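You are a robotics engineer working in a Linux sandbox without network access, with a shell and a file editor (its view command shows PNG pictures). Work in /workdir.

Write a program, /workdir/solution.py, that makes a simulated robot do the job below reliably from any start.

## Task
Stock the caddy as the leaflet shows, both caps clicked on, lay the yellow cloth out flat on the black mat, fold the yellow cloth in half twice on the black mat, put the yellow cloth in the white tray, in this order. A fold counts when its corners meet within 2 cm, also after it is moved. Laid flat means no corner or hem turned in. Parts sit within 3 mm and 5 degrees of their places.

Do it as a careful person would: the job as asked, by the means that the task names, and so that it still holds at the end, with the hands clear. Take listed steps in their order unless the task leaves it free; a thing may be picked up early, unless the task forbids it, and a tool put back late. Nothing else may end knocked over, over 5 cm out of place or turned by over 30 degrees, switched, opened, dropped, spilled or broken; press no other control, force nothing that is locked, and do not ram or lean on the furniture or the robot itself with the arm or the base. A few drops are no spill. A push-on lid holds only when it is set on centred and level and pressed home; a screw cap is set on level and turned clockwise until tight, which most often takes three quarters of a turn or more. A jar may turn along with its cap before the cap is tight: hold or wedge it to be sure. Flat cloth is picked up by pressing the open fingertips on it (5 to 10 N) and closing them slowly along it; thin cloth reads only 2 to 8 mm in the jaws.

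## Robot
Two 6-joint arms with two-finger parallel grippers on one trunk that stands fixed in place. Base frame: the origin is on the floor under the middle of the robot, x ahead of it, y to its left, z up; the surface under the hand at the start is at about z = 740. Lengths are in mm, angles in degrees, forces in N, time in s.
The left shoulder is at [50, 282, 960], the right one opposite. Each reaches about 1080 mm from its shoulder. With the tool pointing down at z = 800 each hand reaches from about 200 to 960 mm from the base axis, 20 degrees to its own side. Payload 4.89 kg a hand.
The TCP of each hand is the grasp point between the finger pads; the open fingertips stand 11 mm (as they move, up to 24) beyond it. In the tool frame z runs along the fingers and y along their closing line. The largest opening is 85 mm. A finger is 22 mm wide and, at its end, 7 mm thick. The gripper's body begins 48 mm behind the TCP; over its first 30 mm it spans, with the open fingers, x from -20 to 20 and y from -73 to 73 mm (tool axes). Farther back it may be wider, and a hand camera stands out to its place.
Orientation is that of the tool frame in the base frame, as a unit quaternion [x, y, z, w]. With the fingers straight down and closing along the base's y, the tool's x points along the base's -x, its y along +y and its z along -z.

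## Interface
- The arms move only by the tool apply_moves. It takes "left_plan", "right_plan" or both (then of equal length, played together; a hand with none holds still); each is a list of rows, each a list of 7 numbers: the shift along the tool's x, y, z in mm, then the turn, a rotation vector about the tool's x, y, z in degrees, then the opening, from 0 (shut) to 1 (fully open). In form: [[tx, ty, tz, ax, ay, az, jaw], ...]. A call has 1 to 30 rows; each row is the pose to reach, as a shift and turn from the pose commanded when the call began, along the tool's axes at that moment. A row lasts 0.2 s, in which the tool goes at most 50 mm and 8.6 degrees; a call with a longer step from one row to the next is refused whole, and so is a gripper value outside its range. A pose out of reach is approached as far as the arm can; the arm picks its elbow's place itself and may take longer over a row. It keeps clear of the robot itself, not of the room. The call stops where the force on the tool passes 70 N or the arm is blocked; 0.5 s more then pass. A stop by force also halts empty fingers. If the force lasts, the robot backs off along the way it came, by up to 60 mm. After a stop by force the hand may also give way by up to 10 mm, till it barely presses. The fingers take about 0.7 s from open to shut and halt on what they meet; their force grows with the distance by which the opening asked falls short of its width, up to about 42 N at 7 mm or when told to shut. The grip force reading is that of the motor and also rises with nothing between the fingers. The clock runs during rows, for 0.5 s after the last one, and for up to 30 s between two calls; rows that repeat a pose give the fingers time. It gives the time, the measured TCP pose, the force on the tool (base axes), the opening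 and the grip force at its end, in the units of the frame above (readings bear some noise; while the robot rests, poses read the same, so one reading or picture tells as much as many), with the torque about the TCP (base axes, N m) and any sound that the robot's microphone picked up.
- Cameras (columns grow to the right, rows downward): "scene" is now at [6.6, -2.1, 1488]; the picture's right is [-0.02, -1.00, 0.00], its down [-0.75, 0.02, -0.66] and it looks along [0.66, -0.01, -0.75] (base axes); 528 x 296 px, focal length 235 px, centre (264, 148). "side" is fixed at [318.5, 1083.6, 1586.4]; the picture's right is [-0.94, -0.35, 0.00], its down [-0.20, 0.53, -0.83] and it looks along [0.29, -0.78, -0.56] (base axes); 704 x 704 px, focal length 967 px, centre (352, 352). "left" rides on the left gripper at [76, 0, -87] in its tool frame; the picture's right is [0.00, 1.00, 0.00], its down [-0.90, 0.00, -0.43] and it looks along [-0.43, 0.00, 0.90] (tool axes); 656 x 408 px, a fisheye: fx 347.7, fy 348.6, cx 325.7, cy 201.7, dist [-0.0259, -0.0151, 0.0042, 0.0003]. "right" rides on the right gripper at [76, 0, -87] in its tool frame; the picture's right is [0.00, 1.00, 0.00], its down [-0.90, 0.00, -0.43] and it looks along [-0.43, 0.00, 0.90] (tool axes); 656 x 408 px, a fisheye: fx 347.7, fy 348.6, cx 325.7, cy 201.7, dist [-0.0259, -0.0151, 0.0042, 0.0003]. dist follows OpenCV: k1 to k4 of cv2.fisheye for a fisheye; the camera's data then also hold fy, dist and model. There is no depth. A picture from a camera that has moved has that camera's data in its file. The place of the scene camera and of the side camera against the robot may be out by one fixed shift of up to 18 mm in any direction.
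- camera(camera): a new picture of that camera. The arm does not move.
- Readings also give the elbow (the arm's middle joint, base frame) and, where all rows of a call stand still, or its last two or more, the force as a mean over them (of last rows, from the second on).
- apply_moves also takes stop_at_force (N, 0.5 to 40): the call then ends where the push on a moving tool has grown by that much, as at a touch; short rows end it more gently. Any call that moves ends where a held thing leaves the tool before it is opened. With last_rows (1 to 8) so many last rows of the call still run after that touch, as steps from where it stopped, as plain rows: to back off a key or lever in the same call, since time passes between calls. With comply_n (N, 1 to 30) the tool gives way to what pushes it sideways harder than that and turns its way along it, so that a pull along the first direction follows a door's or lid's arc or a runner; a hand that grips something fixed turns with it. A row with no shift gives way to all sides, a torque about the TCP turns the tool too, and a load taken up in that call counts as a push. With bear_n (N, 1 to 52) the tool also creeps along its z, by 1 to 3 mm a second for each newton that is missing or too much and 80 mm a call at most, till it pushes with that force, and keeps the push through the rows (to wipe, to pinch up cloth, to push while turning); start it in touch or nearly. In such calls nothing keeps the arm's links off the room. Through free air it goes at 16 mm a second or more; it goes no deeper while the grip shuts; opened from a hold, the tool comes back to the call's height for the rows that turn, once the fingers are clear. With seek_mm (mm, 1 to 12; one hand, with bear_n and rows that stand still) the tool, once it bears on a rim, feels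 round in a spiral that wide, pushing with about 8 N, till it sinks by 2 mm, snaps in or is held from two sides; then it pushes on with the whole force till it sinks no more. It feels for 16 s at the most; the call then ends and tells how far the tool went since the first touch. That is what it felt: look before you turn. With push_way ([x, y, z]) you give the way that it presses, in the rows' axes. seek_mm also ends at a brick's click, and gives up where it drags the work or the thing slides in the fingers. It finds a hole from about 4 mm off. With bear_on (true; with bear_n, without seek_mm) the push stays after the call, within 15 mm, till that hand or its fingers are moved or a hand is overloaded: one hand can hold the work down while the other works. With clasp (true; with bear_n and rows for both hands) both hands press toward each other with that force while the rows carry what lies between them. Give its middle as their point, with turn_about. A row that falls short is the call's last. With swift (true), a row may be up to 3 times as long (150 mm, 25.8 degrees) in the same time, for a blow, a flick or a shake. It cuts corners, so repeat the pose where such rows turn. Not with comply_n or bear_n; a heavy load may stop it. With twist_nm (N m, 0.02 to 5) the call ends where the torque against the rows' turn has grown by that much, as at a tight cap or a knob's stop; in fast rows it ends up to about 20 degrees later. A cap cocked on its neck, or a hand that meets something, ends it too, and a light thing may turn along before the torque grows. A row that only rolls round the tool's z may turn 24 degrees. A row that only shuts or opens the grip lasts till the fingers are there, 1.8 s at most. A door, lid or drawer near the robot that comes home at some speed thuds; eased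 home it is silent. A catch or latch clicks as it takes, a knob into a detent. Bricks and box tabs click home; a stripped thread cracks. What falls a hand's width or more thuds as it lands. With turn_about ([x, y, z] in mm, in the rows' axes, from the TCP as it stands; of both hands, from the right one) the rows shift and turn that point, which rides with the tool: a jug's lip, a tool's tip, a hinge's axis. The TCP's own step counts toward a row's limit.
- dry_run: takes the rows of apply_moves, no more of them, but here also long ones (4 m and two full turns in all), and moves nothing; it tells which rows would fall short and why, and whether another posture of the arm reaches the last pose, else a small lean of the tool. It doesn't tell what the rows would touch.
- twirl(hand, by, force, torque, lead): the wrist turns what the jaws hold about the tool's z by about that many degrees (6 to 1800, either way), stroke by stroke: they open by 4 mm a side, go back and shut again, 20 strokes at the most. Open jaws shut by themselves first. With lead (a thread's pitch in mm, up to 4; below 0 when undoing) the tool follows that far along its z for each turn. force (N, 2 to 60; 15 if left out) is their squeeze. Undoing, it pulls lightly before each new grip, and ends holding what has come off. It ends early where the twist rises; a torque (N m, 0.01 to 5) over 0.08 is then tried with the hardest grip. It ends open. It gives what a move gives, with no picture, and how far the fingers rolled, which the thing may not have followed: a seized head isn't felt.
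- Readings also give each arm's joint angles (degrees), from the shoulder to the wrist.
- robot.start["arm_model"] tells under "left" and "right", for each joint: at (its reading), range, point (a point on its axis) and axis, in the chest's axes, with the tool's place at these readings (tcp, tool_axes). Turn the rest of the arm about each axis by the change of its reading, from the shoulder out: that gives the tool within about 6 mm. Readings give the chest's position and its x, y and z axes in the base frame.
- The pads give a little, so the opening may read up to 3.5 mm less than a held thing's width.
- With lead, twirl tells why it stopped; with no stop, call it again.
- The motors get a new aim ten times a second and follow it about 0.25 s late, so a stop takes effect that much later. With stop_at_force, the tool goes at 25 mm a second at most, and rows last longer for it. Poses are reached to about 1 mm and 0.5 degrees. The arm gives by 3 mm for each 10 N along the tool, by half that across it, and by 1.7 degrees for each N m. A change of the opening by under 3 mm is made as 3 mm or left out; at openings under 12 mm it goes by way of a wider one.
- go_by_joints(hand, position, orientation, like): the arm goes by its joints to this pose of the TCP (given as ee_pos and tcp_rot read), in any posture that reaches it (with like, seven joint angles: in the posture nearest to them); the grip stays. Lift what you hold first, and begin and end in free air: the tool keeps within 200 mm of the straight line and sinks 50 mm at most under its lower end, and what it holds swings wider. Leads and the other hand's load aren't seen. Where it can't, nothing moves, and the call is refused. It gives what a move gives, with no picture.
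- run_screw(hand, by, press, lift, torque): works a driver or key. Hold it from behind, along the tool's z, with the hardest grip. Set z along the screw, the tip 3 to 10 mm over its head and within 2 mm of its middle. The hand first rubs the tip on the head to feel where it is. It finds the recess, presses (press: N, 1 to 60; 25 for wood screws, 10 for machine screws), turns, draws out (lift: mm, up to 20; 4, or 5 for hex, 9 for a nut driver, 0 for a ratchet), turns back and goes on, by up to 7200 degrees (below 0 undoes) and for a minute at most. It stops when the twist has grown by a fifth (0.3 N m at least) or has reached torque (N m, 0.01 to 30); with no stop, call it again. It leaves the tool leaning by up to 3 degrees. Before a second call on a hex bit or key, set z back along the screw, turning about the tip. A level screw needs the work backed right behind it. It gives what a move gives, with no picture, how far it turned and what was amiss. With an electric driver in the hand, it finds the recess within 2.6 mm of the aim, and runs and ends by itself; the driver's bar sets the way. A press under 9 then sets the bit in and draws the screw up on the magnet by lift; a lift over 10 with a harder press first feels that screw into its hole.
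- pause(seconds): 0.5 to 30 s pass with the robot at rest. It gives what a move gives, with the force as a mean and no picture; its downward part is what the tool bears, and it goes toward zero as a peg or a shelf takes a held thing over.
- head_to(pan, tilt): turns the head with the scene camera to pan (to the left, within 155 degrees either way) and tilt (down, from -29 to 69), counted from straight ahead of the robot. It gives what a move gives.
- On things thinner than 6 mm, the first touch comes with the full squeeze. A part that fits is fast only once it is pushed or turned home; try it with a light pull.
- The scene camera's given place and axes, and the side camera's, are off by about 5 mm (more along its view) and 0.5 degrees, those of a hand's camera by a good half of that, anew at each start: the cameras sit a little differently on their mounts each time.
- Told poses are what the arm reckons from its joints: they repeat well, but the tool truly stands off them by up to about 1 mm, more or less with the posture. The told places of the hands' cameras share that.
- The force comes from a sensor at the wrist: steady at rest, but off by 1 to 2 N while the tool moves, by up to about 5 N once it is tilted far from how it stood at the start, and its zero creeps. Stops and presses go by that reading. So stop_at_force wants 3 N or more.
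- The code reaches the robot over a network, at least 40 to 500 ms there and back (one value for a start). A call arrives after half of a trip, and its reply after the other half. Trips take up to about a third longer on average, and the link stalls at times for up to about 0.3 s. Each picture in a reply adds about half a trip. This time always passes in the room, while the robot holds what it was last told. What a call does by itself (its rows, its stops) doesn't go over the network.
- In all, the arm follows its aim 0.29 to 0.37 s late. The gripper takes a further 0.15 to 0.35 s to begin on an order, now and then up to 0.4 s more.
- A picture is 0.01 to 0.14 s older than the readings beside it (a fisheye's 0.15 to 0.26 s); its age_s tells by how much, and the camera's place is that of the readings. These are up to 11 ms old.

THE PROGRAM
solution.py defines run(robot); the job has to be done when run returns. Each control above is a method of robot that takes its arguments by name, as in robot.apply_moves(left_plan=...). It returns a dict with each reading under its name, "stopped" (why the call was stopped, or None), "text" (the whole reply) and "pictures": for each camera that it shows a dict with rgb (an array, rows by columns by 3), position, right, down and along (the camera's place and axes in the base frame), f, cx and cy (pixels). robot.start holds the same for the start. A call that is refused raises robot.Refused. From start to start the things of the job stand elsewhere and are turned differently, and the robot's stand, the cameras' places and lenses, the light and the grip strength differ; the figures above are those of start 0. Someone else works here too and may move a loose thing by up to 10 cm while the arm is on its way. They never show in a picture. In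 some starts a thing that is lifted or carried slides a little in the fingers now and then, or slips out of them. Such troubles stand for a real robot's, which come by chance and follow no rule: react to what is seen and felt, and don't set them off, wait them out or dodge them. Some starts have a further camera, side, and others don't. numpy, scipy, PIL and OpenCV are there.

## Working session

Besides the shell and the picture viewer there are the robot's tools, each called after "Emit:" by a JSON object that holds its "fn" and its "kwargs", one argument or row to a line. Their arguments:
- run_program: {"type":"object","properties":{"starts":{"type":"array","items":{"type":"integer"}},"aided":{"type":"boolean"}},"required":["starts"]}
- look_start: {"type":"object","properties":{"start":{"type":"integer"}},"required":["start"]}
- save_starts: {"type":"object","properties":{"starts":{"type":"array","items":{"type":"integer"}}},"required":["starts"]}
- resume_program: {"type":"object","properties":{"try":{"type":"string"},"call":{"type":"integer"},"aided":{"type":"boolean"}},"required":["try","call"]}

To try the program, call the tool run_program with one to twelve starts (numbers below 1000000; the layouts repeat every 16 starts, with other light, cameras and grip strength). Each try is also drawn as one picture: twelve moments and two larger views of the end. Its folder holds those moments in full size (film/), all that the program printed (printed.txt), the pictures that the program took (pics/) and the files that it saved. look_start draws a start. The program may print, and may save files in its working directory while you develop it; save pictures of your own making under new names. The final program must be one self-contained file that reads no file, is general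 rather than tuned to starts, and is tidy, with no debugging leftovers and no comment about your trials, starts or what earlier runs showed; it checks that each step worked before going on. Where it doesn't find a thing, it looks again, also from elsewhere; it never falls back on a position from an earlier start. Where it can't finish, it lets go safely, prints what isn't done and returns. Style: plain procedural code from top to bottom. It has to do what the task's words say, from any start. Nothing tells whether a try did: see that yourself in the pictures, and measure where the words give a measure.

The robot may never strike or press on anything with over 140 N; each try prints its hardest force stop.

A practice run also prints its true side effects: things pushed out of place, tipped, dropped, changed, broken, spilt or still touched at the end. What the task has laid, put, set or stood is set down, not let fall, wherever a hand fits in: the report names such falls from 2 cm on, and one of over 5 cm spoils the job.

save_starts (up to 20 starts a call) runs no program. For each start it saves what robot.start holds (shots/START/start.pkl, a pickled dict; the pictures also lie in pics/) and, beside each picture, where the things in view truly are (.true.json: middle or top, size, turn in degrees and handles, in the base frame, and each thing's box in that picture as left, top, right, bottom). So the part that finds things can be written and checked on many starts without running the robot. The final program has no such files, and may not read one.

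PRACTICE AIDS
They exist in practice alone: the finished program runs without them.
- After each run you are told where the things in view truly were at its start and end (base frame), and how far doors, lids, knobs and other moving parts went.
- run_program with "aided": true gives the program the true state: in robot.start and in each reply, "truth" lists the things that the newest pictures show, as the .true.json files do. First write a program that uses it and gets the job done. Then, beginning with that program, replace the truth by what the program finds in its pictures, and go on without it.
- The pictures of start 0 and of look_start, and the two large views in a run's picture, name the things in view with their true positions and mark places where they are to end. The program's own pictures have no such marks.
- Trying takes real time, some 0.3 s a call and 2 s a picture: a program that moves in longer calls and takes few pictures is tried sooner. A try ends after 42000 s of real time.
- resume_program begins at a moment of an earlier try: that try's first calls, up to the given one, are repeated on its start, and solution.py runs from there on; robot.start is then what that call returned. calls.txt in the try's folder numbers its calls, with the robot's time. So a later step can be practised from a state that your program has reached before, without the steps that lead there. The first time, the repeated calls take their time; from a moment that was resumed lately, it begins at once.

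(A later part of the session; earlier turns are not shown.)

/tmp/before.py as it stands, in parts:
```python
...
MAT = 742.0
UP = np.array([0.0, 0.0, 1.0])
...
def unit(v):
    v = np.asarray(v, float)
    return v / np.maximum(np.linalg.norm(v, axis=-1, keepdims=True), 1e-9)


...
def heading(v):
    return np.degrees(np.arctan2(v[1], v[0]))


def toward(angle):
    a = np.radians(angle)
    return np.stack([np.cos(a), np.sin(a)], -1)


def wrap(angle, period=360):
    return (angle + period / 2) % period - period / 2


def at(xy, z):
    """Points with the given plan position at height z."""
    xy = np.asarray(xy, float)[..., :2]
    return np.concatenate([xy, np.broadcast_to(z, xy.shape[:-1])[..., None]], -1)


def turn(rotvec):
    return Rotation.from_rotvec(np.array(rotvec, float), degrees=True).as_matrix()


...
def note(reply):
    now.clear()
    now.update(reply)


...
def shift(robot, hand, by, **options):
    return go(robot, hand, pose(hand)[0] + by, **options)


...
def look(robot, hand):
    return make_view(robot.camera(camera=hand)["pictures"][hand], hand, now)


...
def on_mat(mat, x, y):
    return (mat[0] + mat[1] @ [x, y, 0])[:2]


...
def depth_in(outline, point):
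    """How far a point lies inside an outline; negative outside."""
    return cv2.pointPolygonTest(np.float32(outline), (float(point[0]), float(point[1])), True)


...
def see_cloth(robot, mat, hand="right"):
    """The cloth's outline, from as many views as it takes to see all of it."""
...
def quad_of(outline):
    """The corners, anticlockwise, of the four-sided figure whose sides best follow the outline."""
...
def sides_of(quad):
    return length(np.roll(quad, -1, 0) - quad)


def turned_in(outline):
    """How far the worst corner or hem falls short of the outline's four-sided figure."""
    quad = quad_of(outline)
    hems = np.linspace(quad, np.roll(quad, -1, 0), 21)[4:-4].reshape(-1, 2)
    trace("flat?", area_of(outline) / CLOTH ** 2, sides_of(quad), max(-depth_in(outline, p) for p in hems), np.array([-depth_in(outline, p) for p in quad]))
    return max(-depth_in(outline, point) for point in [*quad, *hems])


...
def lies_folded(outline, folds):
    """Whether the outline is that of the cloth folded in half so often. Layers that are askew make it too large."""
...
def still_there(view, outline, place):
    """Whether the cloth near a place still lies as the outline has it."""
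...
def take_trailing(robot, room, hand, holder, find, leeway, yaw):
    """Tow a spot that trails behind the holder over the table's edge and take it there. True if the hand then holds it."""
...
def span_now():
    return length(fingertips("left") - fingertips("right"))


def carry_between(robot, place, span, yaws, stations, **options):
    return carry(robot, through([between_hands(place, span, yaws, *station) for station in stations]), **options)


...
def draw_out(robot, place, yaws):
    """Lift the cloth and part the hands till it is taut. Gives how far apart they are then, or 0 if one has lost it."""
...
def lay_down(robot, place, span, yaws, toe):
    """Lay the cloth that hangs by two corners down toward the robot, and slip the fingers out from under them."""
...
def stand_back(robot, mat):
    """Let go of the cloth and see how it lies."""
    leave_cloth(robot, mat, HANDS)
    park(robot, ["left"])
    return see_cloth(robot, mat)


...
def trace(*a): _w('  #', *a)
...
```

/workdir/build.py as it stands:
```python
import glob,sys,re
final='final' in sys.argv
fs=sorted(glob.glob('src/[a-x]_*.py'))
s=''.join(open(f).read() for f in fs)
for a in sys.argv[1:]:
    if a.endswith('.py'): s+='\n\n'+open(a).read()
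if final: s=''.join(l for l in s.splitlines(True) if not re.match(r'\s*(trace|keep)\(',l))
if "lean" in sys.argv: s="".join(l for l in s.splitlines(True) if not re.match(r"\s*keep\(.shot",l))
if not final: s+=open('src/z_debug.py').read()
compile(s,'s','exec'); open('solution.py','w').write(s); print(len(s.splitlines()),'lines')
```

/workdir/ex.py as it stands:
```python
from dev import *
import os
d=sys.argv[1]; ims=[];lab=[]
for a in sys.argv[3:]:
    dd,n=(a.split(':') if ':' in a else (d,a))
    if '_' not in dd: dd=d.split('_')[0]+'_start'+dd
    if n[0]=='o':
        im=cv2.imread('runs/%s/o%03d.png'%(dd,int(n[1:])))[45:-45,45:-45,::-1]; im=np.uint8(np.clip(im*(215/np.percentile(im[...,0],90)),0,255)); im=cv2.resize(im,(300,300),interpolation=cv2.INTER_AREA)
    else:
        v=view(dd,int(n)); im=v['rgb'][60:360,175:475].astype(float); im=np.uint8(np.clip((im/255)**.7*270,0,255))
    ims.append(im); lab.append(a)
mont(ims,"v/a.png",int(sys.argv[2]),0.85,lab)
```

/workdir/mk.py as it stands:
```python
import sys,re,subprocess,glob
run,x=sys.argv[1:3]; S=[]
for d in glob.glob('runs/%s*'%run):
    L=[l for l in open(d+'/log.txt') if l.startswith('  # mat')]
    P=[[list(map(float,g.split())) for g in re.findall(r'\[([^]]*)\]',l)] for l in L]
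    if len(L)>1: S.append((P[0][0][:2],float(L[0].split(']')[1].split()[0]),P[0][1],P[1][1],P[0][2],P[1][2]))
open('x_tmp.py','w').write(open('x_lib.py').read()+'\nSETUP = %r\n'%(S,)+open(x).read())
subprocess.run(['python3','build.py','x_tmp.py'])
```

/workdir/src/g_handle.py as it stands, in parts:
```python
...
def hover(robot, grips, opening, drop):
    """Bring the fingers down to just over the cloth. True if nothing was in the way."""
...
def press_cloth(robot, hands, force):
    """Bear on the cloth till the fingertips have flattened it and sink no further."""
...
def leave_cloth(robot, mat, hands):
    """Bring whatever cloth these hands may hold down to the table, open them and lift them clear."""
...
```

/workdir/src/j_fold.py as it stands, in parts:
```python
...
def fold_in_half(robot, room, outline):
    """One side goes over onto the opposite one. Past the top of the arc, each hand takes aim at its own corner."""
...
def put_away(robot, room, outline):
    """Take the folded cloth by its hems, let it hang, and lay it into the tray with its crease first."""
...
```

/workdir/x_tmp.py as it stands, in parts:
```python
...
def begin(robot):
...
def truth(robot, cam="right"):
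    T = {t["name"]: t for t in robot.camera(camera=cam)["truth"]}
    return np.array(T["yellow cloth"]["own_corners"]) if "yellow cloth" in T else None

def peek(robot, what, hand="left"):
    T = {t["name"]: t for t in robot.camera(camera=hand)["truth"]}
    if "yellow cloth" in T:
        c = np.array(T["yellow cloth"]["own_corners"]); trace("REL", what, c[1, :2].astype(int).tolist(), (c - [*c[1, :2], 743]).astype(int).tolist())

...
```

```bash
cd /workdir && cat x_cloth.py; cat lg.sh; grep -n "real time" runs/127_*/log.txt | cut -c1-70; grep -n "DO open" runs/127_start327/log.txt; sed -n '255,350p' runs/127_start327/log.txt | cut -c1-210
```

```text
V = dict(face=13, sink=1.5, less=4, tries=1, bite=36, l1=[[4, 15], [1, -6]], l2=[[3, 22], [5, -19]], over=0, xs=[-4, -5, -9, -7, 1], zs=[-34, -26, -16, -5, 11], **{'in': 52})
#!/bin/bash
# lg.sh dir from to [pattern]
awk -v a=$2 -v b=$3 '/^[0-9]/{n=$1} n>=a&&n<=b' runs/$1/log.txt | grep -E "${4:-yellow|#|jaws|left the|real}" | sed -E "s/\('(cleaning|screen|dusting|swab|spray|battery|bit|pick|leaflet|black|teal)[^)]*\) ?//g; s/\('yellow cloth', //; s/, /,/g; s/\.[0-9]([],])/\1/g" | cut -c1-150
runs/127_start308/log.txt:806:real time 4844.61
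runs/127_start309/log.txt:981:real time 5808.07
runs/127_start310/log.txt:564:real time 2160.00
runs/127_start311/log.txt:741:real time 3579.13
runs/127_start312/log.txt:526:real time 1911.18
runs/127_start313/log.txt:571:real time 2571.47
runs/127_start314/log.txt:523:real time 2225.87
runs/127_start315/log.txt:621:real time 2230.82
runs/127_start316/log.txt:729:real time 2337.57
runs/127_start319/log.txt:511:real time 1915.61
runs/127_start326/log.txt:565:real time 2249.71
runs/127_start327/log.txt:514:real time 1949.17
242:  # DO open
  # still there 0.98 128
163 take_anywhere/jaws 1 t310 12s r [821.8, -324.2, 776.6] F[1, -1, 2] w1.6 g35  
164 shift/go_through 3 t312 8s r [821.5, -324.2, 787.5] F[0, 0, 0] w1.6 g35  
165 park/go_through 1 t312 5s l [429.7, 440.1, 1000.2] F[0, 0, 0] w85.2 g0  
166 carry/go_through 30 t319 36s r [551.0, -48.3, 1153.4] F[0, 0, -1] w1.6 g34  
167 carry/go_through 7 t321 9s r [461.0, 6.3, 1155.4] F[0, 0, 0] w1.6 g35  
168 carry/go_through 18 t326 23s r [864.2, -169.8, 808.6] F[0, 0, 0] w1.6 g35  
169 take_trailing/go_through 2 t327 5s l [429.8, 440.2, 1000.2] F[0, 0, 0] w85.2 g0  
170 take_trailing/go_through 14 t330 17s l [630.0, -45.9, 996.9] F[0, -1, 0] w85.2 g0  
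171 CAM left take_from_train/take_trailing ('yellow cloth', [[631, -27, 764], [678, -137, 744], [865, -243, 808], [695, -44, 743]], 0.36, 808.0)
  # TRUE [[631, -27, 764], [678, -137, 744], [865, -243, 808], [695, -44, 743]] 0.36 808.00 CENTRE 758.32 -119.64 gaps [69, 95, 121, 224, 270, 321]
  # tip [-57.77   8.06] 268.56 65.10 3.12
172 hover/go_through 12 t334 15s l [656.7, -65.2, 815.8] F[0, 0, 0] w20.0 g0  
173 hover/go_through 8 t336 11s l [655.7, -65.5, 778.9] F[0, 0, 0] w20.0 g0  
174 CAM left take_trailing/tow ('yellow cloth', [[631, -27, 764], [678, -137, 744], [865, -244, 808], [695, -44, 743]], 0.36, 808.0)
  # still there 1.00 118
175 tow/press_cloth 9 t339 14s l [656.1, -65.9, 767.7] F[-1, 0, 6] w20.0 g0  
176 tow/press_cloth 4 t340 8s l [656.1, -65.9, 767.7] F[-1, 1, 6] w20.0 g0  
177 tow/go_through 15 t344 25s l [477.6, -28.4, 767.6] F[4, -1, 9] w20.0 g0 r [683.6, -132.7, 808.0] F[0, 0, 0] w1.6 g35  
178 rise/go_through 3 t346 7s l [476.2, -28.1, 896.5] F[0, 0, 0] w20.0 g0  
179 take_by_faces/go_through 19 t350 21s l [451.0, -28.0, 799.9] F[0, 1, 1] w80.0 g0  
180 creep/go_through 9 t353 12s l [455.2, -28.8, 756.2] F[0, 0, 1] w80.0 g0  
181 creep/go_through 8 t355 11s l [479.2, -28.1, 741.3] F[0, 0, 1] w80.0 g0  
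182 take_trailing/take_by_faces 17 t359 21s l [452.1, -28.2, 775.7] F[0, 1, 0] w20.8 g0  
183 take_trailing/take_by_faces 6 t361 11s l [443.6, -27.8, 770.1] F[2, 0, 3] w2.0 g35  
184 carry/go_through 19 t366 36s l [638.5, 32.0, 1084.5] F[0, 0, 0] w1.6 g35 r [635.6, -206.8, 1085.9] F[0, 0, -1] w1.6 g35  
185 carry/go_through 24 t369 22s l [637.4, 69.1, 1085.8] F[0, -2, 0] w1.6 g35 r [635.6, -242.9, 1086.3] F[0, 2, 0] w1.6 g35 row 15 (right hand): the force on the tool changed by as much as 
  # span 311.86
186 carry/go_through 16 t373 22s l [768.7, 58.3, 826.4] F[0, -1, 0] w1.6 g34 r [765.3, -232.6, 825.2] F[-1, 0, -1] w1.6 g35  
187 leave_cloth/go_through 2 t374 6s r [765.0, -232.7, 825.4] F[-1, 0, 0] w1.6 g35  
188 leave_cloth/go_through 8 t376 13s r [765.7, -232.3, 790.3] F[0, 0, 0] w1.6 g35  
189 leave_cloth/jaws 1 t378 11s r [765.7, -232.3, 790.3] F[0, -1, 0] w50.0 g0  
190 rise/go_through 6 t380 9s r [765.5, -232.1, 900.3] F[0, 0, -1] w50.0 g0  
191 take_trailing/go_through 2 t382 9s r [765.5, -232.1, 900.3] F[0, 0, -1] w85.2 g0  
192 take_trailing/go_through 7 t384 11s r [626.6, -107.4, 995.7] F[0, -2, -1] w85.2 g0  
193 CAM right take_next_corner/take_trailing ('yellow cloth', [[784, 58, 828], [597, -113, 745], [712, -257, 744], [717, -91, 749]], 0.42, 828.0)
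  # TRUE [[784, 58, 828], [597, -113, 745], [712, -257, 744], [717, -91, 749]] 0.42 828.00 CENTRE 700.07 -105.72 gaps [122, 166, 181, 184, 267, 334]
  # tip [-96.74 -76.04] 240.75 0.14 2.12
194 hover/go_through 6 t386 10s r [640.4, -112.9, 815.8] F[0, -1, 0] w20.0 g0  
195 hover/go_through 8 t389 13s r [639.7, -113.6, 778.2] F[0, 0, 0] w20.0 g0  
196 CAM right take_trailing/tow
  # still there 1.00 103
197 tow/press_cloth 9 t391 14s r [639.6, -113.3, 767.6] F[-1, -1, 5] w20.4 g0  
198 tow/press_cloth 4 t393 9s r [639.6, -113.3, 767.6] F[-1, 0, 5] w20.4 g0  
199 tow/go_through 13 t396 21s l [604.7, 64.9, 826.7] F[0, 0, 0] w1.6 g34 r [477.8, -107.2, 767.7] F[4, 0, 8] w20.4 g0  
200 rise/go_through 3 t398 7s r [475.8, -107.0, 895.3] F[0, 0, -1] w20.0 g0  
201 take_by_faces/go_through 19 t402 23s r [450.5, -106.3, 801.1] F[0, 1, -1] w80.0 g0  
202 creep/go_through 10 t405 13s r [455.3, -106.4, 755.6] F[0, 1, 0] w80.0 g0  
203 creep/go_through 8 t407 12s r [479.6, -106.7, 741.3] F[-1, 1, 0] w80.0 g0  
204 take_trailing/take_by_faces 17 t411 20s r [450.9, -106.0, 775.5] F[-1, 0, 0] w21.2 g0  
205 take_trailing/take_by_faces 6 t413 12s r [443.2, -106.5, 770.3] F[0, 1, 0] w1.6 g35  
206 carry/go_through 17 t417 24s l [637.1, 22.2, 1086.5] F[0, 0, 0] w1.6 g35 r [637.2, -196.0, 1084.5] F[0, 0, -1] w1.6 g35  
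207 carry/go_through 27 t419 8s l [636.6, 33.3, 1086.4] F[1, -2, 0] w1.6 g34 r [637.4, -207.0, 1086.3] F[0, 1, 0] w1.6 g35 row 6 (right hand): the force on the tool changed by as much as  
  # span 240.04
208 carry/go_through 17 t423 25s l [840.0, -31.6, 825.3] F[1, 1, 0] w1.6 g35 r [743.1, -236.4, 824.9] F[0, 0, 0] w1.6 g35  
209 leave_cloth/go_through 2 t424 9s l [839.9, -31.2, 825.8] F[0, 1, 0] w1.6 g35  
210 leave_cloth/go_through 8 t427 15s l [840.6, -32.3, 790.0] F[1, 1, 0] w1.6 g35  
211 leave_cloth/jaws 1 t429 8s l [840.6, -32.2, 790.1] F[0, 1, 1] w50.4 g0  
212 rise/go_through 6 t430 9s l [840.3, -32.2, 900.1] F[0, 1, 0] w50.4 g0  
213 take_trailing/go_through 2 t432 7s l [840.4, -32.2, 900.2] F[0, 1, 0] w85.2 g0  
214 take_trailing/go_through 9 t435 9s l [627.4, -46.4, 995.7] F[0, 0, 0] w85.2 g0  
215 CAM left take_next_corner/take_trailing ('yellow cloth', [[858, -62, 782], [743, -240, 821], [507, -149, 744], [662, 64, 743]], 0.77, 821.0)
  # TRUE [[858, -62, 782], [743, -240, 821], [507, -149, 744], [662, 64, 743]] 0.77 821.00 CENTRE 695.32 -99.63 gaps [215, 236, 263, 264, 324, 364]
  # tip [-185.62 -111.6 ] 254.03 -17.41 2.12
216 hover/go_through 7 t437 9s l [549.4, -137.4, 816.5] F[0, 0, 1] w20.4 g0  
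217 hover/go_through 8 t440 10s l [549.2, -136.5, 778.1] F[0, 0, 0] w20.4 g0  
218 CAM left take_trailing/tow
  # still there 1.00 109
219 tow/press_cloth 9 t442 12s l [549.4, -135.9, 767.7] F[1, 0, 5] w20.4 g0  
220 tow/press_cloth 4 t444 8s l [549.4, -135.9, 767.7] F[1, 0, 5] w20.4 g1  
221 tow/go_through 7 t446 12s l [476.7, -107.2, 767.7] F[3, -2, 8] w20.4 g1 r [669.4, -206.3, 824.7] F[0, 0, -1] w1.6 g34  
222 rise/go_through 3 t447 6s l [475.7, -106.8, 896.9] F[0, 0, 1] w20.4 g0  
223 take_by_faces/go_through 19 t452 20s l [450.6, -106.1, 800.3] F[0, 1, 1] w80.0 g0  
224 creep/go_through 9 t454 11s l [454.7, -106.6, 755.6] F[0, 1, 1] w80.0 g0  
225 creep/go_through 8 t457 12s l [478.9, -106.8, 741.3] F[0, 1, 2] w80.0 g0  
226 take_trailing/take_by_faces 17 t461 19s l [451.6, -105.7, 775.5] F[0, 1, 1] w21.2 g0  
227 take_trailing/take_by_faces 6 t463 9s l [443.7, -106.8, 769.7] F[0, 1, 2] w2.0 g34  
228 carry/go_through 27 t469 32s l [635.6, 28.5, 1086.3] F[0, 0, 1] w2.0 g35 r [635.6, -201.5, 1085.9] F[0, -1, 0] w1.6 g35  
229 carry/go_through 26 t471 10s l [636.3, 42.4, 1087.2] F[0, -2, 0] w2.0 g35 r [635.2, -215.2, 1085.9] F[-1, 1, 0] w1.6 g36 row 7 (right hand): the force on the tool changed by as much as  
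  # span 257.44
230 carry/go_through 18 t475 30s l [495.4, 51.7, 773.9] F[2, 2, 1] w1.6 g35 r [494.6, -223.2, 774.7] F[0, 0, -1] w1.6 g35  
231 lay_down/jaws 1 t477 10s l [495.6, 51.7, 773.8] F[1, 2, 1] w21.6 g0 r [494.6, -223.2, 774.9] F[0, 0, -1] w21.6 g0  
232 lay_down/go_through 6 t479 5s l [474.4, 73.5, 798.9] F[1, 2, 0] w21.6 g0 r [473.5, -244.1, 798.9] F[-1, 0, -1] w21.6 g0  
233 rise/go_through 6 t481 1s l [474.2, 72.9, 899.8] F[1, 2, 0] w21.6 g0 r [472.9, -244.1, 900.5] F[-1, 0, -2] w21.6 g0  
234 park/go_through 21 t486 3s l [430.3, 440.2, 1000.2] F[0, 0, 0] w85.2 g0  
235 see_cloth/go_through 13 t489 3s r [593.8, -86.7, 1077.6] F[-1, -2, -1] w21.6 g0  
236 CAM right stand_back/see_cloth ('yellow cloth', [[780, -240, 749], [486, -229, 749], [487, 59, 748], [782, 52, 743]], 0.99, 750.0)
237 see_cloth/go_through 6 t491 1s r [762.3, -107.0, 1082.5] F[-1, -1, 0] w21.6 g0  
238 CAM right stand_back/see_cloth
  # outline 2 True 1.02 [-209.38 -203.84] [88.64 95.42]
  # TRUE [[780, -240, 749], [486, -229, 749], [487, 59, 748], [782, 52, 743]] 0.99 750.00 CENTRE 636.07 -91.14 gaps [288, 292, 294, 295, 408, 419]
  # flat? 1.02 [291.84 293.93 293.83 289.63] 1.95 [-0.73  2.97  4.74  0.51]
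  # DO fold1
  # edge [-30.99 -31.4 ] -49.72 (-70, 10)
239 hover/go_through 13 t495 3s l [536.1, 10.5, 810.1] F[0, 0, 1] w66.4 g0 r [535.9, -190.2, 808.6] F[0, -1, 0] w66.4 g0  
240 hover/go_through 8 t497 2s l [535.7, 10.5, 770.9] F[0, 0, 1] w66.4 g0 r [535.2, -189.8, 771.8] F[-1, -1, 0] w66.4 g0  
```

```bash
cd /workdir && cat x_e10.py | head -30; cat > x_e11.py <<'E'
def run(robot):
    room = begin(robot); mat = room["mat"]; room["tries"] = 0
    c = truth(robot, "scene"); trace("REL hang", c.astype(int).tolist())
    lay_down(robot, room["middle"], span_now() - 4, (-90, -90), 45)
    outline = stand_back(robot, mat); turned_in(outline)
    for k in (1, 2):
        fold_in_half(robot, room, outline)
        outline = stand_back(robot, mat); lies_folded(outline, k)
E
python3 mk.py 127_start327 x_e11.py
```

```text
def run(robot):
    room = begin(robot); mat = room["mat"]
    outline = see_cloth(robot, mat)
    tow_to_edge(robot, room, outline, side_to_take(mat, outline))
    peek(robot, "towed", "right")
    lift_off(robot, HANDS, 900)
    peek(robot, "lifted", "right")
1860 lines
```

Emit:
{"fn": "resume_program", "kwargs": {
  "try": "127_start327",
  "call": 229,
  "aided": true
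}}

```text
start 327: the program ran to its end; ended at 617 s after 79 calls; force stops 0; side effects: none; picture: runs/130_start327/film.png
truly, at the start (base frame, mm): cleaning caddy middle [762.0, 356.0, 756.0], turned -176.0 degrees; screen spray middle [602.0, 297.0, 792.0], turned -162.0 degrees; dusting brush middle [596.0, 376.0, 787.0], turned -50.0 degrees; swab tube middle [529.0, 302.0, 773.0], turned -17.0 degrees; spray cap middle [476.0, 247.0, 754.0], turned -140.0 degrees; swab tube top middle [539.0, 361.0, 750.0], turned 76.0 degrees; yellow cloth middle [883.0, -337.0, 763.0], its own corners [[873.0, -345.0, 741.0], [982.0, -318.0, 742.0], [879.0, -391.0, 774.0], [778.0, -367.0, 741.0]], 23% lying open; black mat top [697.0, -37.0, 742.0], turned -90.0 degrees; white tray top [626.0, -402.0, 744.0], turned -90.0 degrees; white tray middle [626.0, -402.0, 752.0], turned -90.0 degrees; battery packet middle [576.0, -582.0, 748.0], turned 3.0 degrees; bit packet middle [696.0, -582.0, 748.0], turned -4.0 degrees
truly, at the end (base frame, mm): cleaning caddy middle [762.0, 356.0, 756.0], turned -176.0 degrees; screen spray middle [808.0, 359.0, 797.0], turned -122.0 degrees; dusting brush middle [760.0, 355.0, 793.0], turned -50.0 degrees; swab tube middle [716.0, 352.0, 779.0], turned -18.0 degrees; spray cap middle [808.0, 359.0, 840.0], turned -139.0 degrees; swab tube top middle [716.0, 352.0, 813.0], turned 76.0 degrees; yellow cloth middle [661.0, -105.0, 747.0], its own corners [[728.0, -35.0, 746.0], [727.0, -35.0, 748.0], [736.0, -37.0, 750.0], [724.0, -40.0, 765.0]], 27% lying open; black mat top [697.0, -37.0, 742.0], turned -90.0 degrees; white tray top [626.0, -402.0, 744.0], turned -90.0 degrees; leaflet middle [1052.0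, 12.0, 873.0], turned -90.0 degrees
truly, parts that move: teal kit box right front ear turns from 90 (shut) to 0 (open) degrees: -0 at the start, -0 to -0 on the way, -0 at the end; teal kit box inner wall turns from 90 (shut) to 0 (open) degrees: -0 at the start, -0 to -0 on the way, -0 at the end; teal kit box wall top turns from 90 (shut) to 0 (open) degrees: -0 at the start, -0 to -0 on the way, -0 at the end
```

```bash
cd /workdir && grep -E "REL|TRUE|flat|folded" runs/130_start327/log.txt | cut -c1-170; ls runs/130_start327/pics | head -12; python3 - <<'E'
import cv2,glob,numpy as np
fs=sorted(glob.glob('/workdir/runs/130_start327/pics/*.png'))[:4]
print(fs)
ims=[cv2.resize(cv2.imread(f),(560,350)) for f in fs]
cv2.imwrite('/workdir/v/a.png',np.vstack([np.hstack(ims[:2]),np.hstack(ims[2:4])]))
E
```

```text
  # REL hang [[627, -243, 813], [635, -210, 1083], [636, 41, 1085], [622, 27, 807]]
  # TRUE [[781, -240, 749], [486, -230, 749], [487, 59, 748], [782, 51, 743]] 0.98 750.00 CENTRE 636.07 -91.14 gaps [289, 291, 295, 295, 408, 419]
  # flat? 1.02 [292.49 293.21 293.21 291.07] 1.77 [-0.21  2.34  3.92  0.66]
  # TRUE [[726, -243, 748], [434, -229, 734], [436, 59, 737], [731, 50, 743]] 0.99 749.00 CENTRE 585.82 -92.64 gaps [288, 293, 293, 295, 408, 419]
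  # TRUE [[728, -241, 748], [729, -240, 750], [726, 53, 744], [726, 52, 743]] 0.51 761.00 CENTRE 656.32 -93.39 gaps [1, 2, 292, 293, 293, 294]
  # folded? 1 [-1.05 -0.99  5.96  8.74] 6.51 7.27
  # TRUE [[730, -38, 748], [728, -37, 751], [439, -35, 730], [451, -34, 725]] 0.50 753.00 CENTRE 583.32 -106.89 gaps [4, 13, 278, 280, 290, 292]
  # TRUE [[728, -35, 746], [727, -35, 748], [736, -37, 750], [724, -40, 765]] 0.27 765.00 CENTRE 662.32 -109.14 gaps [2, 9, 9, 18, 19, 20]
  # folded? 2 [0.95 1.32 2.1  3.68] 3.45 4.76
271_scene.json
271_scene.png
272_scene.json
272_scene.png
274_left.json
274_left.png
275_right.json
275_right.png
281_right.json
281_right.png
283_right.json
283_right.png
['/workdir/runs/130_start327/pics/271_scene.png', '/workdir/runs/130_start327/pics/272_scene.png', '/workdir/runs/130_start327/pics/274_left.png', '/workdir/runs/130_start327/pics/275_right.png']
```

View /workdir/v/a.png

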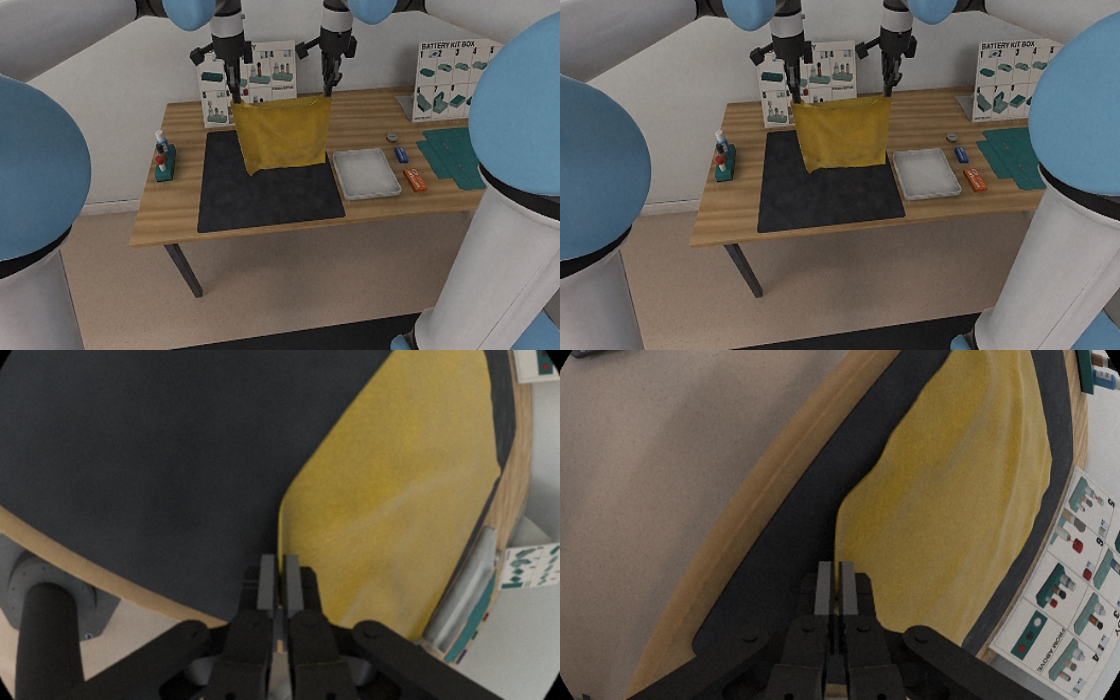

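```bash
cd /workdir && cat > x_e12.py <<'E'
def run(robot):
    room = begin(robot); mat = room["mat"]; room["tries"] = 0
    note(robot.pause(seconds=2))
    c = truth(robot, "scene"); trace("REL hang", c.astype(int).tolist())
    yaws, x, askew, span = (0, 90), -5, -25, span_now()
    course = at(on_mat(mat, x, room["lane"][0] + 20), MAT), turn(askew * UP) @ mat[1]
    carry_between(robot, course, 0.93 * span, yaws, [(-260, 305)], ease=5, settle=2)
    carry_between(robot, course, 0.93 * span, yaws, [(-170, 260), (-50, 90), (115, 60, -askew / 2)], ease=3)
    leave_cloth(robot, mat, ["left"])
    take_trailing(robot, room, "left", "right", hindmost_tip, 7, -90)
    draw_out(robot, room["middle"], (-90, -90))
    note(robot.pause(seconds=2))
    c = truth(robot, "scene"); trace("REL hang", c.astype(int).tolist())
    lay_down(robot, room["middle"], span_now() - 4, (-90, -90), 45)
    outline = stand_back(robot, mat); turned_in(outline)
    for k in (1, 2):
        fold_in_half(robot, room, outline)
        outline = stand_back(robot, mat); lies_folded(outline, k)
E
python3 mk.py 127_start327 x_e12.py
```

```text
1870 lines
```

Emit:
{"fn": "resume_program", "kwargs": {
  "try": "127_start327",
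  "call": 207,
  "aided": true
}}

```text
start 327: the program ran to its end; ended at 624 s after 107 calls; force stops 0; side effects: none; picture: runs/131_start327/film.png
truly, at the start (base frame, mm): cleaning caddy middle [762.0, 356.0, 756.0], turned -176.0 degrees; screen spray middle [602.0, 297.0, 792.0], turned -162.0 degrees; dusting brush middle [596.0, 376.0, 787.0], turned -50.0 degrees; swab tube middle [529.0, 302.0, 773.0], turned -17.0 degrees; spray cap middle [476.0, 247.0, 754.0], turned -140.0 degrees; swab tube top middle [539.0, 361.0, 750.0], turned 76.0 degrees; yellow cloth middle [883.0, -337.0, 763.0], its own corners [[873.0, -345.0, 741.0], [982.0, -318.0, 742.0], [879.0, -391.0, 774.0], [778.0, -367.0, 741.0]], 23% lying open; black mat top [697.0, -37.0, 742.0], turned -90.0 degrees; white tray top [626.0, -402.0, 744.0], turned -90.0 degrees; white tray middle [626.0, -402.0, 752.0], turned -90.0 degrees; battery packet middle [576.0, -582.0, 748.0], turned 3.0 degrees; bit packet middle [696.0, -582.0, 748.0], turned -4.0 degrees
truly, at the end (base frame, mm): cleaning caddy middle [762.0, 356.0, 756.0], turned -176.0 degrees; screen spray middle [808.0, 359.0, 797.0], turned -122.0 degrees; dusting brush middle [760.0, 355.0, 793.0], turned -50.0 degrees; swab tube middle [716.0, 352.0, 779.0], turned -18.0 degrees; spray cap middle [808.0, 359.0, 840.0], turned -139.0 degrees; swab tube top middle [716.0, 352.0, 813.0], turned 76.0 degrees; yellow cloth middle [661.0, -105.0, 747.0], its own corners [[728.0, -35.0, 746.0], [729.0, -36.0, 748.0], [734.0, -37.0, 751.0], [728.0, -37.0, 764.0]], 27% lying open; black mat top [697.0, -37.0, 742.0], turned -90.0 degrees; white tray top [626.0, -402.0, 744.0], turned -90.0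 degrees; leaflet middle [1052.0, 12.0, 873.0], turned -90.0 degrees
truly, parts that move: teal kit box right front ear turns from 90 (shut) to 0 (open) degrees: -0 at the start, -0 to -0 on the way, -0 at the end; teal kit box inner wall turns from 90 (shut) to 0 (open) degrees: -0 at the start, -0 to -0 on the way, -0 at the end; teal kit box wall top turns from 90 (shut) to 0 (open) degrees: -0 at the start, -0 to -0 on the way, -0 at the end
```

```bash
cd /workdir && grep -E "REL|flat|folded|tip" runs/131_start327/log.txt | cut -c1-170; python3 - <<'E'
import cv2,glob,numpy as np
fs=sorted(glob.glob('/workdir/runs/131_start327/pics/*scene.png'))
print(fs)
ims=[cv2.resize(cv2.imread(f)[70:165,205:325],(480,380),interpolation=cv2.INTER_CUBIC) for f in fs[1:3]]
cv2.imwrite('/workdir/v/b.png',np.hstack(ims))
E
ls runs/127_start327/o*.png | head -5; python3 ex.py 127_start327 4 $(ls runs/127_start327/o*.png | head -4 | xargs -n1 basename | sed 's/.png//')
```

```text
  # REL hang [[654, 32, 1086], [637, -210, 1083], [654, -244, 794], [702, 4, 799]]
  # tip [-188.56 -109.89] 256.04 -15.26 2.12
  # REL hang [[639, -245, 811], [636, -212, 1083], [636, 41, 1082], [628, 34, 805]]
  # flat? 1.02 [291.91 294.2  294.25 291.44] 1.81 [-0.68  2.98  5.68  3.08]
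  # folded? 1 [-2.56 -1.38  4.78  9.77] 3.90 5.19
  # folded? 2 [0.22 0.28 2.55 5.28] 3.01 4.23
['/workdir/runs/131_start327/pics/247_scene.png', '/workdir/runs/131_start327/pics/249_scene.png', '/workdir/runs/131_start327/pics/278_scene.png']
runs/127_start327/o152.png
runs/127_start327/o171.png
runs/127_start327/o193.png
runs/127_start327/o215.png
runs/127_start327/o238.png
```

View /workdir/v/b.png

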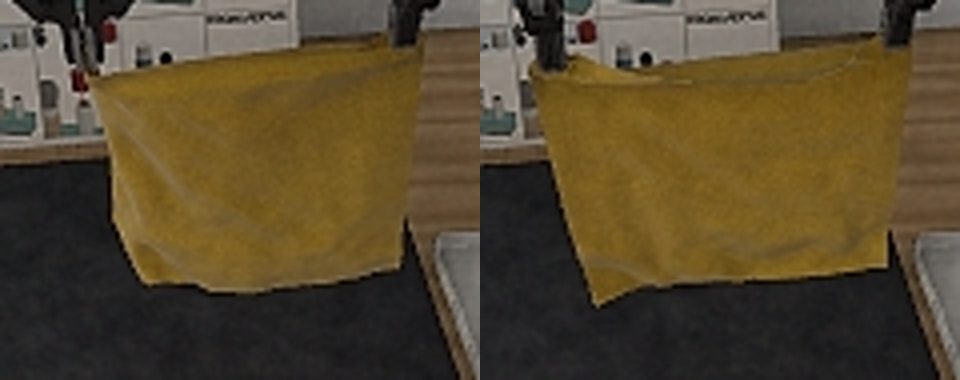

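View /workdir/v/a.png

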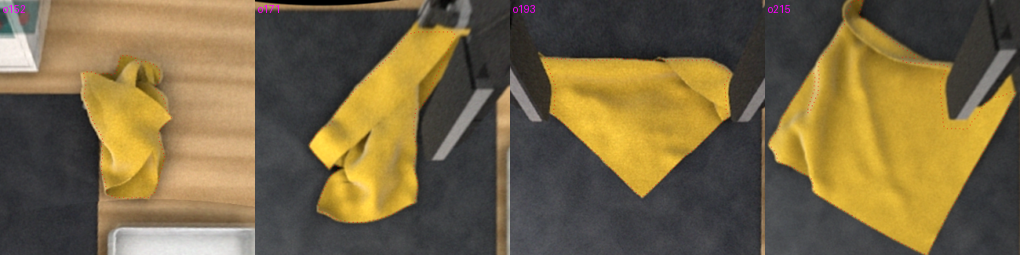

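```bash
cd /workdir && grep -E "TRUE|# DO|flat|folded|corner|edge" runs/116_start264/log.txt | sed -n '6,26p' | cut -c1-170; diff <(sed -n '/def take_by_faces/,/def take_side/p' runs/116_start264/solution.py) <(sed -n '/def take_by_faces/,/def take_side/p' src/h_edge.py) | head -30; diff runs/116_start264/solution.py runs/127_start311/solution.py | grep -v keep | head -80
```

```text
249 CAM right take_next_corner/take_trailing ('yellow cloth', [[681, 207, 808], [477, 58, 747], [665, -163, 741], [689, 1, 743]], 0.57, 808.0)
  # TRUE [[681, 207, 808], [477, 58, 747], [665, -163, 741], [689, 1, 743]] 0.57 808.00 CENTRE 609.01 36.36 gaps [166, 216, 220, 260, 290, 376]
273 CAM left take_next_corner/take_trailing ('yellow cloth', [[770, 119, 748], [664, -78, 826], [421, -63, 743], [518, 161, 743]], 0.83, 826.0)
  # TRUE [[770, 119, 748], [664, -78, 826], [421, -63, 743], [518, 161, 743]] 0.83 826.00 CENTRE 598.56 39.33 gaps [237, 244, 256, 257, 292, 394]
  # TRUE [[792, -74, 743], [498, -108, 743], [457, 179, 743], [746, 217, 743]] 1.00 751.00 CENTRE 632.26 46.86 gaps [290, 291, 295, 296, 409, 420]
  # flat? 1.02 [287.76 296.74 295.3  295.54] 2.59 [ 3.32 -2.09  4.83  7.64]
  # DO fold1
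  # edge [-121.87 -126.38] -60.86 (-70, 5)
303 CAM right tow_to_edge/tow
  # TRUE [[645, -92, 743], [358, -120, 723], [328, 169, 716], [605, 199, 743]] 0.96 751.00 CENTRE 499.51 34.78 gaps [280, 289, 291, 294, 404, 412]
  # edge [21.1  21.84] -58.70 (-70, 5)
323 CAM left fold_in_half/corner_at ('yellow cloth', [[638, -91, 743], [560, -99, 832], [528, 190, 819], [591, 201, 743]], 0.51, 834.0)
  # corner left [590.34 198.15] [-30.52   7.02]
324 CAM right fold_in_half/corner_at
  # corner right [645.16 -89.59] [-5.42  9.08]
  # TRUE [[639, -92, 743], [652, -78, 752], [595, 210, 756], [596, 202, 743]] 0.50 765.00 CENTRE 566.26 43.86 gaps [15, 21, 286, 294, 297, 305]
  # folded? 1 [-7.81 -0.24  7.08 15.71] 7.99 9.72
  # DO fold2
  # edge [-265.84 -118.08] 86.86 (-70, 5)
336 CAM right tow_to_edge/tow
  # TRUE [[626, 98, 743], [611, 111, 752], [330, 64, 720], [345, 64, 718]] 0.50 762.00 CENTRE 492.76 16.86 gaps [15, 22, 272, 284, 287, 299]
435,438c435,444
<     slack = [10, 10, 0.05, 0.05, 0.05, 3]
<     *mat, met = fit_edges(views, mat_edges, at(middle, MAT), turn(UP * yaw), slack, (9, 6, 4, 2.5, 1.5), True)
<     views += look_both_ways(robot, hand, on_mat(mat, -185, 205 * side), 980)
<     *mat, met = fit_edges(views, mat_edges, *mat, slack, (6, 4, 2.5, 1.5), True)
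---
>     close = look_both_ways(robot, hand, on_mat((at(middle, MAT), turn(UP * yaw)), -185, 205 * side), 980)
>     # Other edges run close beside the mat's, so the fit begins from many guesses.
>     slack, fits = [10, 10, 0.05, 0.05, 0.05, 3], []
>     for off in plan_grid((-9, -9), (10, 10), 9).reshape(-1, 2):
>         for askew in (-1.5, 0, 1.5):
>             mount[hand] = np.zeros(6)
>             *mat, _ = fit_edges(views, mat_edges, at(middle + off, MAT), turn(UP * (yaw + askew)), slack, (9, 6, 4, 2.5, 1.5), True)
>             *mat, met = fit_edges(views + close, mat_edges, *mat, slack, (6, 4, 2.5, 1.5), True)
>             fits.append((met, mat, mount[hand]))
>     met, mat, mount[hand] = max(fits, key=lambda fit: fit[0])
1125a1132,1135
> def off_tray(room, points):
>     return outside_box(in_mat(room["tray"], points), TRAY_HALF, TRAY_HALF)
> 
> 
1129d1138
<     off_rim = np.abs(outside_box(in_mat(room["tray"], points), TRAY_HALF, TRAY_HALF))
1131c1140
<               4 * (30 - off_rim), 4 * (60 - off_caddy(room, points))]
---
>               4 * (30 - np.abs(off_tray(room, points))), 4 * (60 - off_caddy(room, points))]
1203d1211
1328d1335
1338d1344
1419d1424
1541d1545
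1655d1658
1675d1677
1697,1698c1699,1710
< def in_tray(tray, outline):
<     return outside_box(in_mat(tray, outline), TRAY_HALF, TRAY_HALF).max() < -1
---
> def smooth_corners(robot, outline, way):
>     """Stroke the stack of corners that lies this way outward and press it flat, in case its top layer curls up."""
>     quad = quad_of(outline)
>     corner = quad[(quad @ way).argmax()]
>     inward = unit(quad.mean(0) - corner)
>     stroke = [(*tips_at(at(corner + inside * inward, MAT + z), wrap(heading(inward) + 90, 180)), 0)
>               for inside, z in ((45, 120), (45, 40), (35, 16), (8, 13))]
>     if go_through(robot, {"right": stroke[:2]}, settle=2) and still_there(look(robot, "right"), outline, corner):
>         if go_through(robot, {"right": stroke[2:]}, step=5, stop_at_force=5):
>             press_cloth(robot, ["right"], 10)
>     lift_off(robot, ["right"])
>     jaws(robot, ["right"], FULL)
1715a1728,1730
>         if lies_folded(outline, 2) and (on_the_mat(mat, outline) or off_tray(room, outline).max() < -10):
>             smooth_corners(robot, outline, mat[1][:2, :2] @ [1 if folds < 2 else -1, 1])
>             outline = see_cloth(robot, mat)
1720,1721c1735,1740
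<         elif in_tray(room["tray"], outline):
<             return
---
>         elif folds == 2:
>             room["tray"] = find_tray(robot, mat)
>             if off_tray(room, outline).max() < -1:
>                 return
>             if off_tray(room, outline).min() < 0:
>                 folds = 0
1779c1798
< LIMIT = 4200
---
> LIMIT = 9000
```

```bash
cd /workdir && cat > t34.py <<'E'
exec(open('audit.py').read().split("    print(st,")[0]+"""    print(st,' '.join('%d:%.2f'%s[:2]+('(%.0f|%.0f)'%(S.turned_in(s[2]),S.sides_of(S.quad_of(s[2])).min()) if s[1]>0.85 else '') for s in states))
""")
E
python3 t34.py 118
```

```text
1000 206:0.21 302:1.01(6|286) 316:1.00(6|285) 334:0.51 348:0.50 366:0.27 382:0.27 402:0.25
1001 208:0.18 303:1.04(6|292) 317:1.00(5|283) 340:0.52 353:0.51 376:0.27 391:0.27 416:0.25
1002 183:0.17 392:1.01(4|286) 405:0.99(5|279) 427:0.51 441:0.50 463:0.27 478:0.27 502:0.25
1003 209:0.21 298:1.01(4|290) 311:1.00(5|289) 329:0.52 343:0.50 361:0.27 377:0.27 397:0.25
1004 178:0.16 250:0.30 358:1.03(5|291) 372:1.01(6|289) 390:0.52 403:0.50 422:0.27 438:0.27 462:0.27
1005 182:0.24 310:1.02(4|289) 324:0.99(7|287) 342:0.52 356:0.51 378:0.27 393:0.26 418:0.25
1006 193:0.26 316:1.03(9|290) 329:1.01(12|288) 351:1.04(4|293) 364:1.02(8|290) 387:0.53 400:0.51 422:0.27 438:0.26 462:0.25
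1007 179:0.18 269:1.01(5|289) 283:1.00(5|288) 305:0.52 319:0.50 342:0.27 358:0.27 382:0.25
1008 181:0.23 271:1.03(6|293) 285:1.01(6|288) 303:0.51 317:0.51 335:0.27 351:0.26 375:0.25
1009 182:0.33 271:1.04(4|292) 285:1.02(5|288) 307:0.52 321:0.51 344:0.27 359:0.27 384:0.25
1010 215:0.20 303:1.03(5|291) 317:1.02(6|288) 335:0.53 348:0.51 370:0.27 387:0.27 411:0.27
1011 184:0.21 272:1.01(3|288) 287:1.00(4|288) 310:0.51 324:0.50 346:0.27 362:0.27 382:0.27 408:0.26
```

```bash
cd /workdir && cat > x_e13.py <<'E'
def stroke_out(robot, outline):
    quad = quad_of(outline)
    corner = min(quad, key=lambda point: depth_in(outline, point))
    outward = unit(corner - quad.mean(0))
    yaw = wrap(heading(outward), 180)
    grip = corner - 52 * outward - 7 * toward(yaw + 90), toward(yaw + 90), yaw
    if hover(robot, {"right": grip}, 14, 0) and still_there(look(robot, "right"), outline, corner):
        press_cloth(robot, ["right"], 5)
        shift(robot, "right", 4 * UP)
        shift(robot, "right", at(42 * outward, 0), step=5, stop_at_force=5)
        peek(robot, "stroked", "right")
        press_cloth(robot, ["right"], 7)
        peek(robot, "pressed", "right")


def run(robot):
    room = begin(robot); mat = room["mat"]; room["tries"] = 0
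    outline = see_cloth(robot, mat); turned_in(outline)
    stroke_out(robot, outline)
    outline = stand_back(robot, mat); turned_in(outline)
    for k in (1, 2):
        fold_in_half(robot, room, outline)
        outline = stand_back(robot, mat); lies_folded(outline, k)
    put_away(robot, room, outline)
    outline = stand_back(robot, mat); lies_folded(outline, 2)
E
python3 mk.py 127_start311 x_e13.py
```

```text
1877 lines
```

Emit:
{"fn": "resume_program", "kwargs": {
  "try": "127_start311",
  "call": 420,
  "aided": true
}}

```text
start 311: the program ran to its end; ended at 1210 s after 135 calls; force stops 0; side effects: none; picture: runs/132_start311/film.png
truly, at the start (base frame, mm): cleaning caddy middle [762.0, 356.0, 756.0], turned -176.0 degrees; screen spray middle [602.0, 297.0, 792.0], turned -162.0 degrees; dusting brush middle [596.0, 376.0, 787.0], turned -50.0 degrees; swab tube middle [529.0, 302.0, 773.0], turned -17.0 degrees; spray cap middle [476.0, 247.0, 754.0], turned -140.0 degrees; swab tube top middle [539.0, 361.0, 750.0], turned 76.0 degrees; yellow cloth middle [883.0, -337.0, 763.0], its own corners [[873.0, -345.0, 741.0], [982.0, -318.0, 742.0], [879.0, -392.0, 774.0], [778.0, -367.0, 741.0]], 23% lying open; black mat top [697.0, -37.0, 742.0], turned -90.0 degrees; white tray top [626.0, -402.0, 744.0], turned -90.0 degrees; white tray middle [626.0, -402.0, 752.0], turned -90.0 degrees
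truly, at the end (base frame, mm): cleaning caddy middle [763.0, 356.0, 756.0], turned -176.0 degrees; screen spray middle [810.0, 359.0, 797.0], turned -121.0 degrees; dusting brush middle [761.0, 355.0, 793.0], turned -50.0 degrees; swab tube middle [716.0, 352.0, 779.0], turned -17.0 degrees; spray cap middle [810.0, 359.0, 840.0], turned -133.0 degrees; swab tube top middle [716.0, 352.0, 813.0], turned 78.0 degrees; yellow cloth middle [635.0, -408.0, 749.0], its own corners [[571.0, -332.0, 745.0], [570.0, -335.0, 747.0], [578.0, -330.0, 749.0], [574.0, -337.0, 747.0]], 26% lying open; black mat top [697.0, -37.0, 742.0], turned -90.0 degrees; white tray top [626.0, -402.0, 744.0], turned -90.0 degrees; leaflet middle [1052.0, 12.0, 873.0], turned -90.0 degrees
truly, parts that move: teal kit box right front ear turns from 90 (shut) to 0 (open) degrees: -0 at the start, -0 to -0 on the way, -0 at the end; teal kit box inner wall turns from 90 (shut) to 0 (open) degrees: -0 at the start, -0 to -0 on the way, -0 at the end; teal kit box wall top turns from 90 (shut) to 0 (open) degrees: -0 at the start, -0 to -0 on the way, -0 at the end; teal kit box front wall turns from 90 (shut) to 0 (open) degrees: -0 at the start, -0 to -0 on the way, -0 at the end
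```

```bash
cd /workdir && grep -E "REL|TRUE|flat|folded|stroke_out|shift" runs/132_start311/log.txt | cut -c1-170;  python3 ex.py 132_start311 2 $(ls runs/132_start311/o*.png | head -2 | xargs -n1 basename | sed 's/.png//')
```

```text
  # TRUE [[780, -244, 743], [763, 34, 759], [487, 55, 745], [493, -222, 762]] 0.97 762.00 CENTRE 636.24 -94.31 gaps [277, 278, 279, 288, 372, 419]
  # flat? 1.00 [287.55 295.08 293.12 288.21] 3.75 [ 3.84  5.3  15.19  1.51]
8 CAM right stroke_out ('white tray', [626, -402, 752], 0)
9 stroke_out/press_cloth 9 t963 4s r [746.0, 12.8, 767.7] F[-1, 0, 4] w14.0 g0  
10 stroke_out/press_cloth 4 t965 4s r [746.0, 12.8, 767.7] F[-2, -1, 4] w14.0 g0  
11 shift/go_through 1 t966 2s r [746.2, 12.9, 769.5] F[-1, 0, 0] w13.6 g0  
12 shift/go_through 9 t969 5s r [775.6, 41.7, 769.1] F[-1, 0, 0] w13.6 g0  
13 CAM right stroke_out/peek ('yellow cloth', [[780, -244, 743], [783, 52, 745], [487, 55, 745], [493, -222, 762]], 0.98, 762.0)
  # REL stroked [783, 52] [[-3, -296, 0], [0, 0, 2], [-296, 3, 2], [-290, -274, 19]]
14 stroke_out/press_cloth 9 t972 5s r [775.8, 41.8, 767.7] F[-2, -1, 6] w14.0 g0  
15 stroke_out/press_cloth 4 t974 3s r [775.8, 41.8, 767.7] F[-2, -2, 7] w14.0 g0  
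16 CAM right stroke_out/peek ('yellow cloth', [[780, -244, 743], [783, 52, 743], [487, 55, 745], [493, -222, 762]], 0.98, 762.0)
  # REL pressed [783, 52] [[-3, -296, 0], [0, 0, 0], [-296, 3, 2], [-290, -274, 19]]
  # TRUE [[780, -244, 743], [776, 45, 759], [487, 55, 745], [493, -222, 762]] 0.98 762.00 CENTRE 636.24 -95.06 gaps [278, 288, 289, 290, 389, 419]
  # flat? 1.01 [286.9  296.98 294.26 287.81] 2.73 [3.74 4.99 5.89 1.66]
  # TRUE [[729, -244, 743], [723, 44, 759], [438, 55, 733], [439, -224, 756]] 0.98 759.00 CENTRE 585.24 -95.08 gaps [280, 286, 289, 291, 390, 417]
  # TRUE [[728, -244, 743], [722, 45, 758], [720, 47, 758], [726, -236, 745]] 0.49 758.00 CENTRE 653.49 -97.31 gaps [3, 8, 281, 283, 289, 291]
  # folded? 1 [-3.29  0.5   5.56 10.56] 2.95 4.38
  # TRUE [[732, -39, 743], [439, -32, 746], [438, -37, 743], [725, -41, 745]] 0.50 755.00 CENTRE 582.24 -107.06 gaps [6, 8, 286, 287, 293, 294]
  # TRUE [[730, -39, 743], [731, -40, 746], [733, -42, 746], [725, -41, 745]] 0.27 766.00 CENTRE 660.24 -109.31 gaps [3, 3, 5, 6, 6, 8]
  # folded? 2 [-1.3   0.88  1.72  6.44] 4.36 6.95
  # TRUE [[450, 48, 738], [446, 46, 740], [451, 51, 742], [451, 43, 740]] 0.27 766.00 CENTRE 513.24 -26.81 gaps [5, 5, 5, 6, 7, 8]
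  # TRUE [[571, -332, 745], [570, -335, 747], [578, -330, 749], [574, -337, 747]] 0.26 775.00 CENTRE 633.99 -415.31 gaps [4, 4, 6, 8, 8, 10]
  # folded? 2 [-9.17 -4.15 -2.82 -0.33] 4.75 4.25
```

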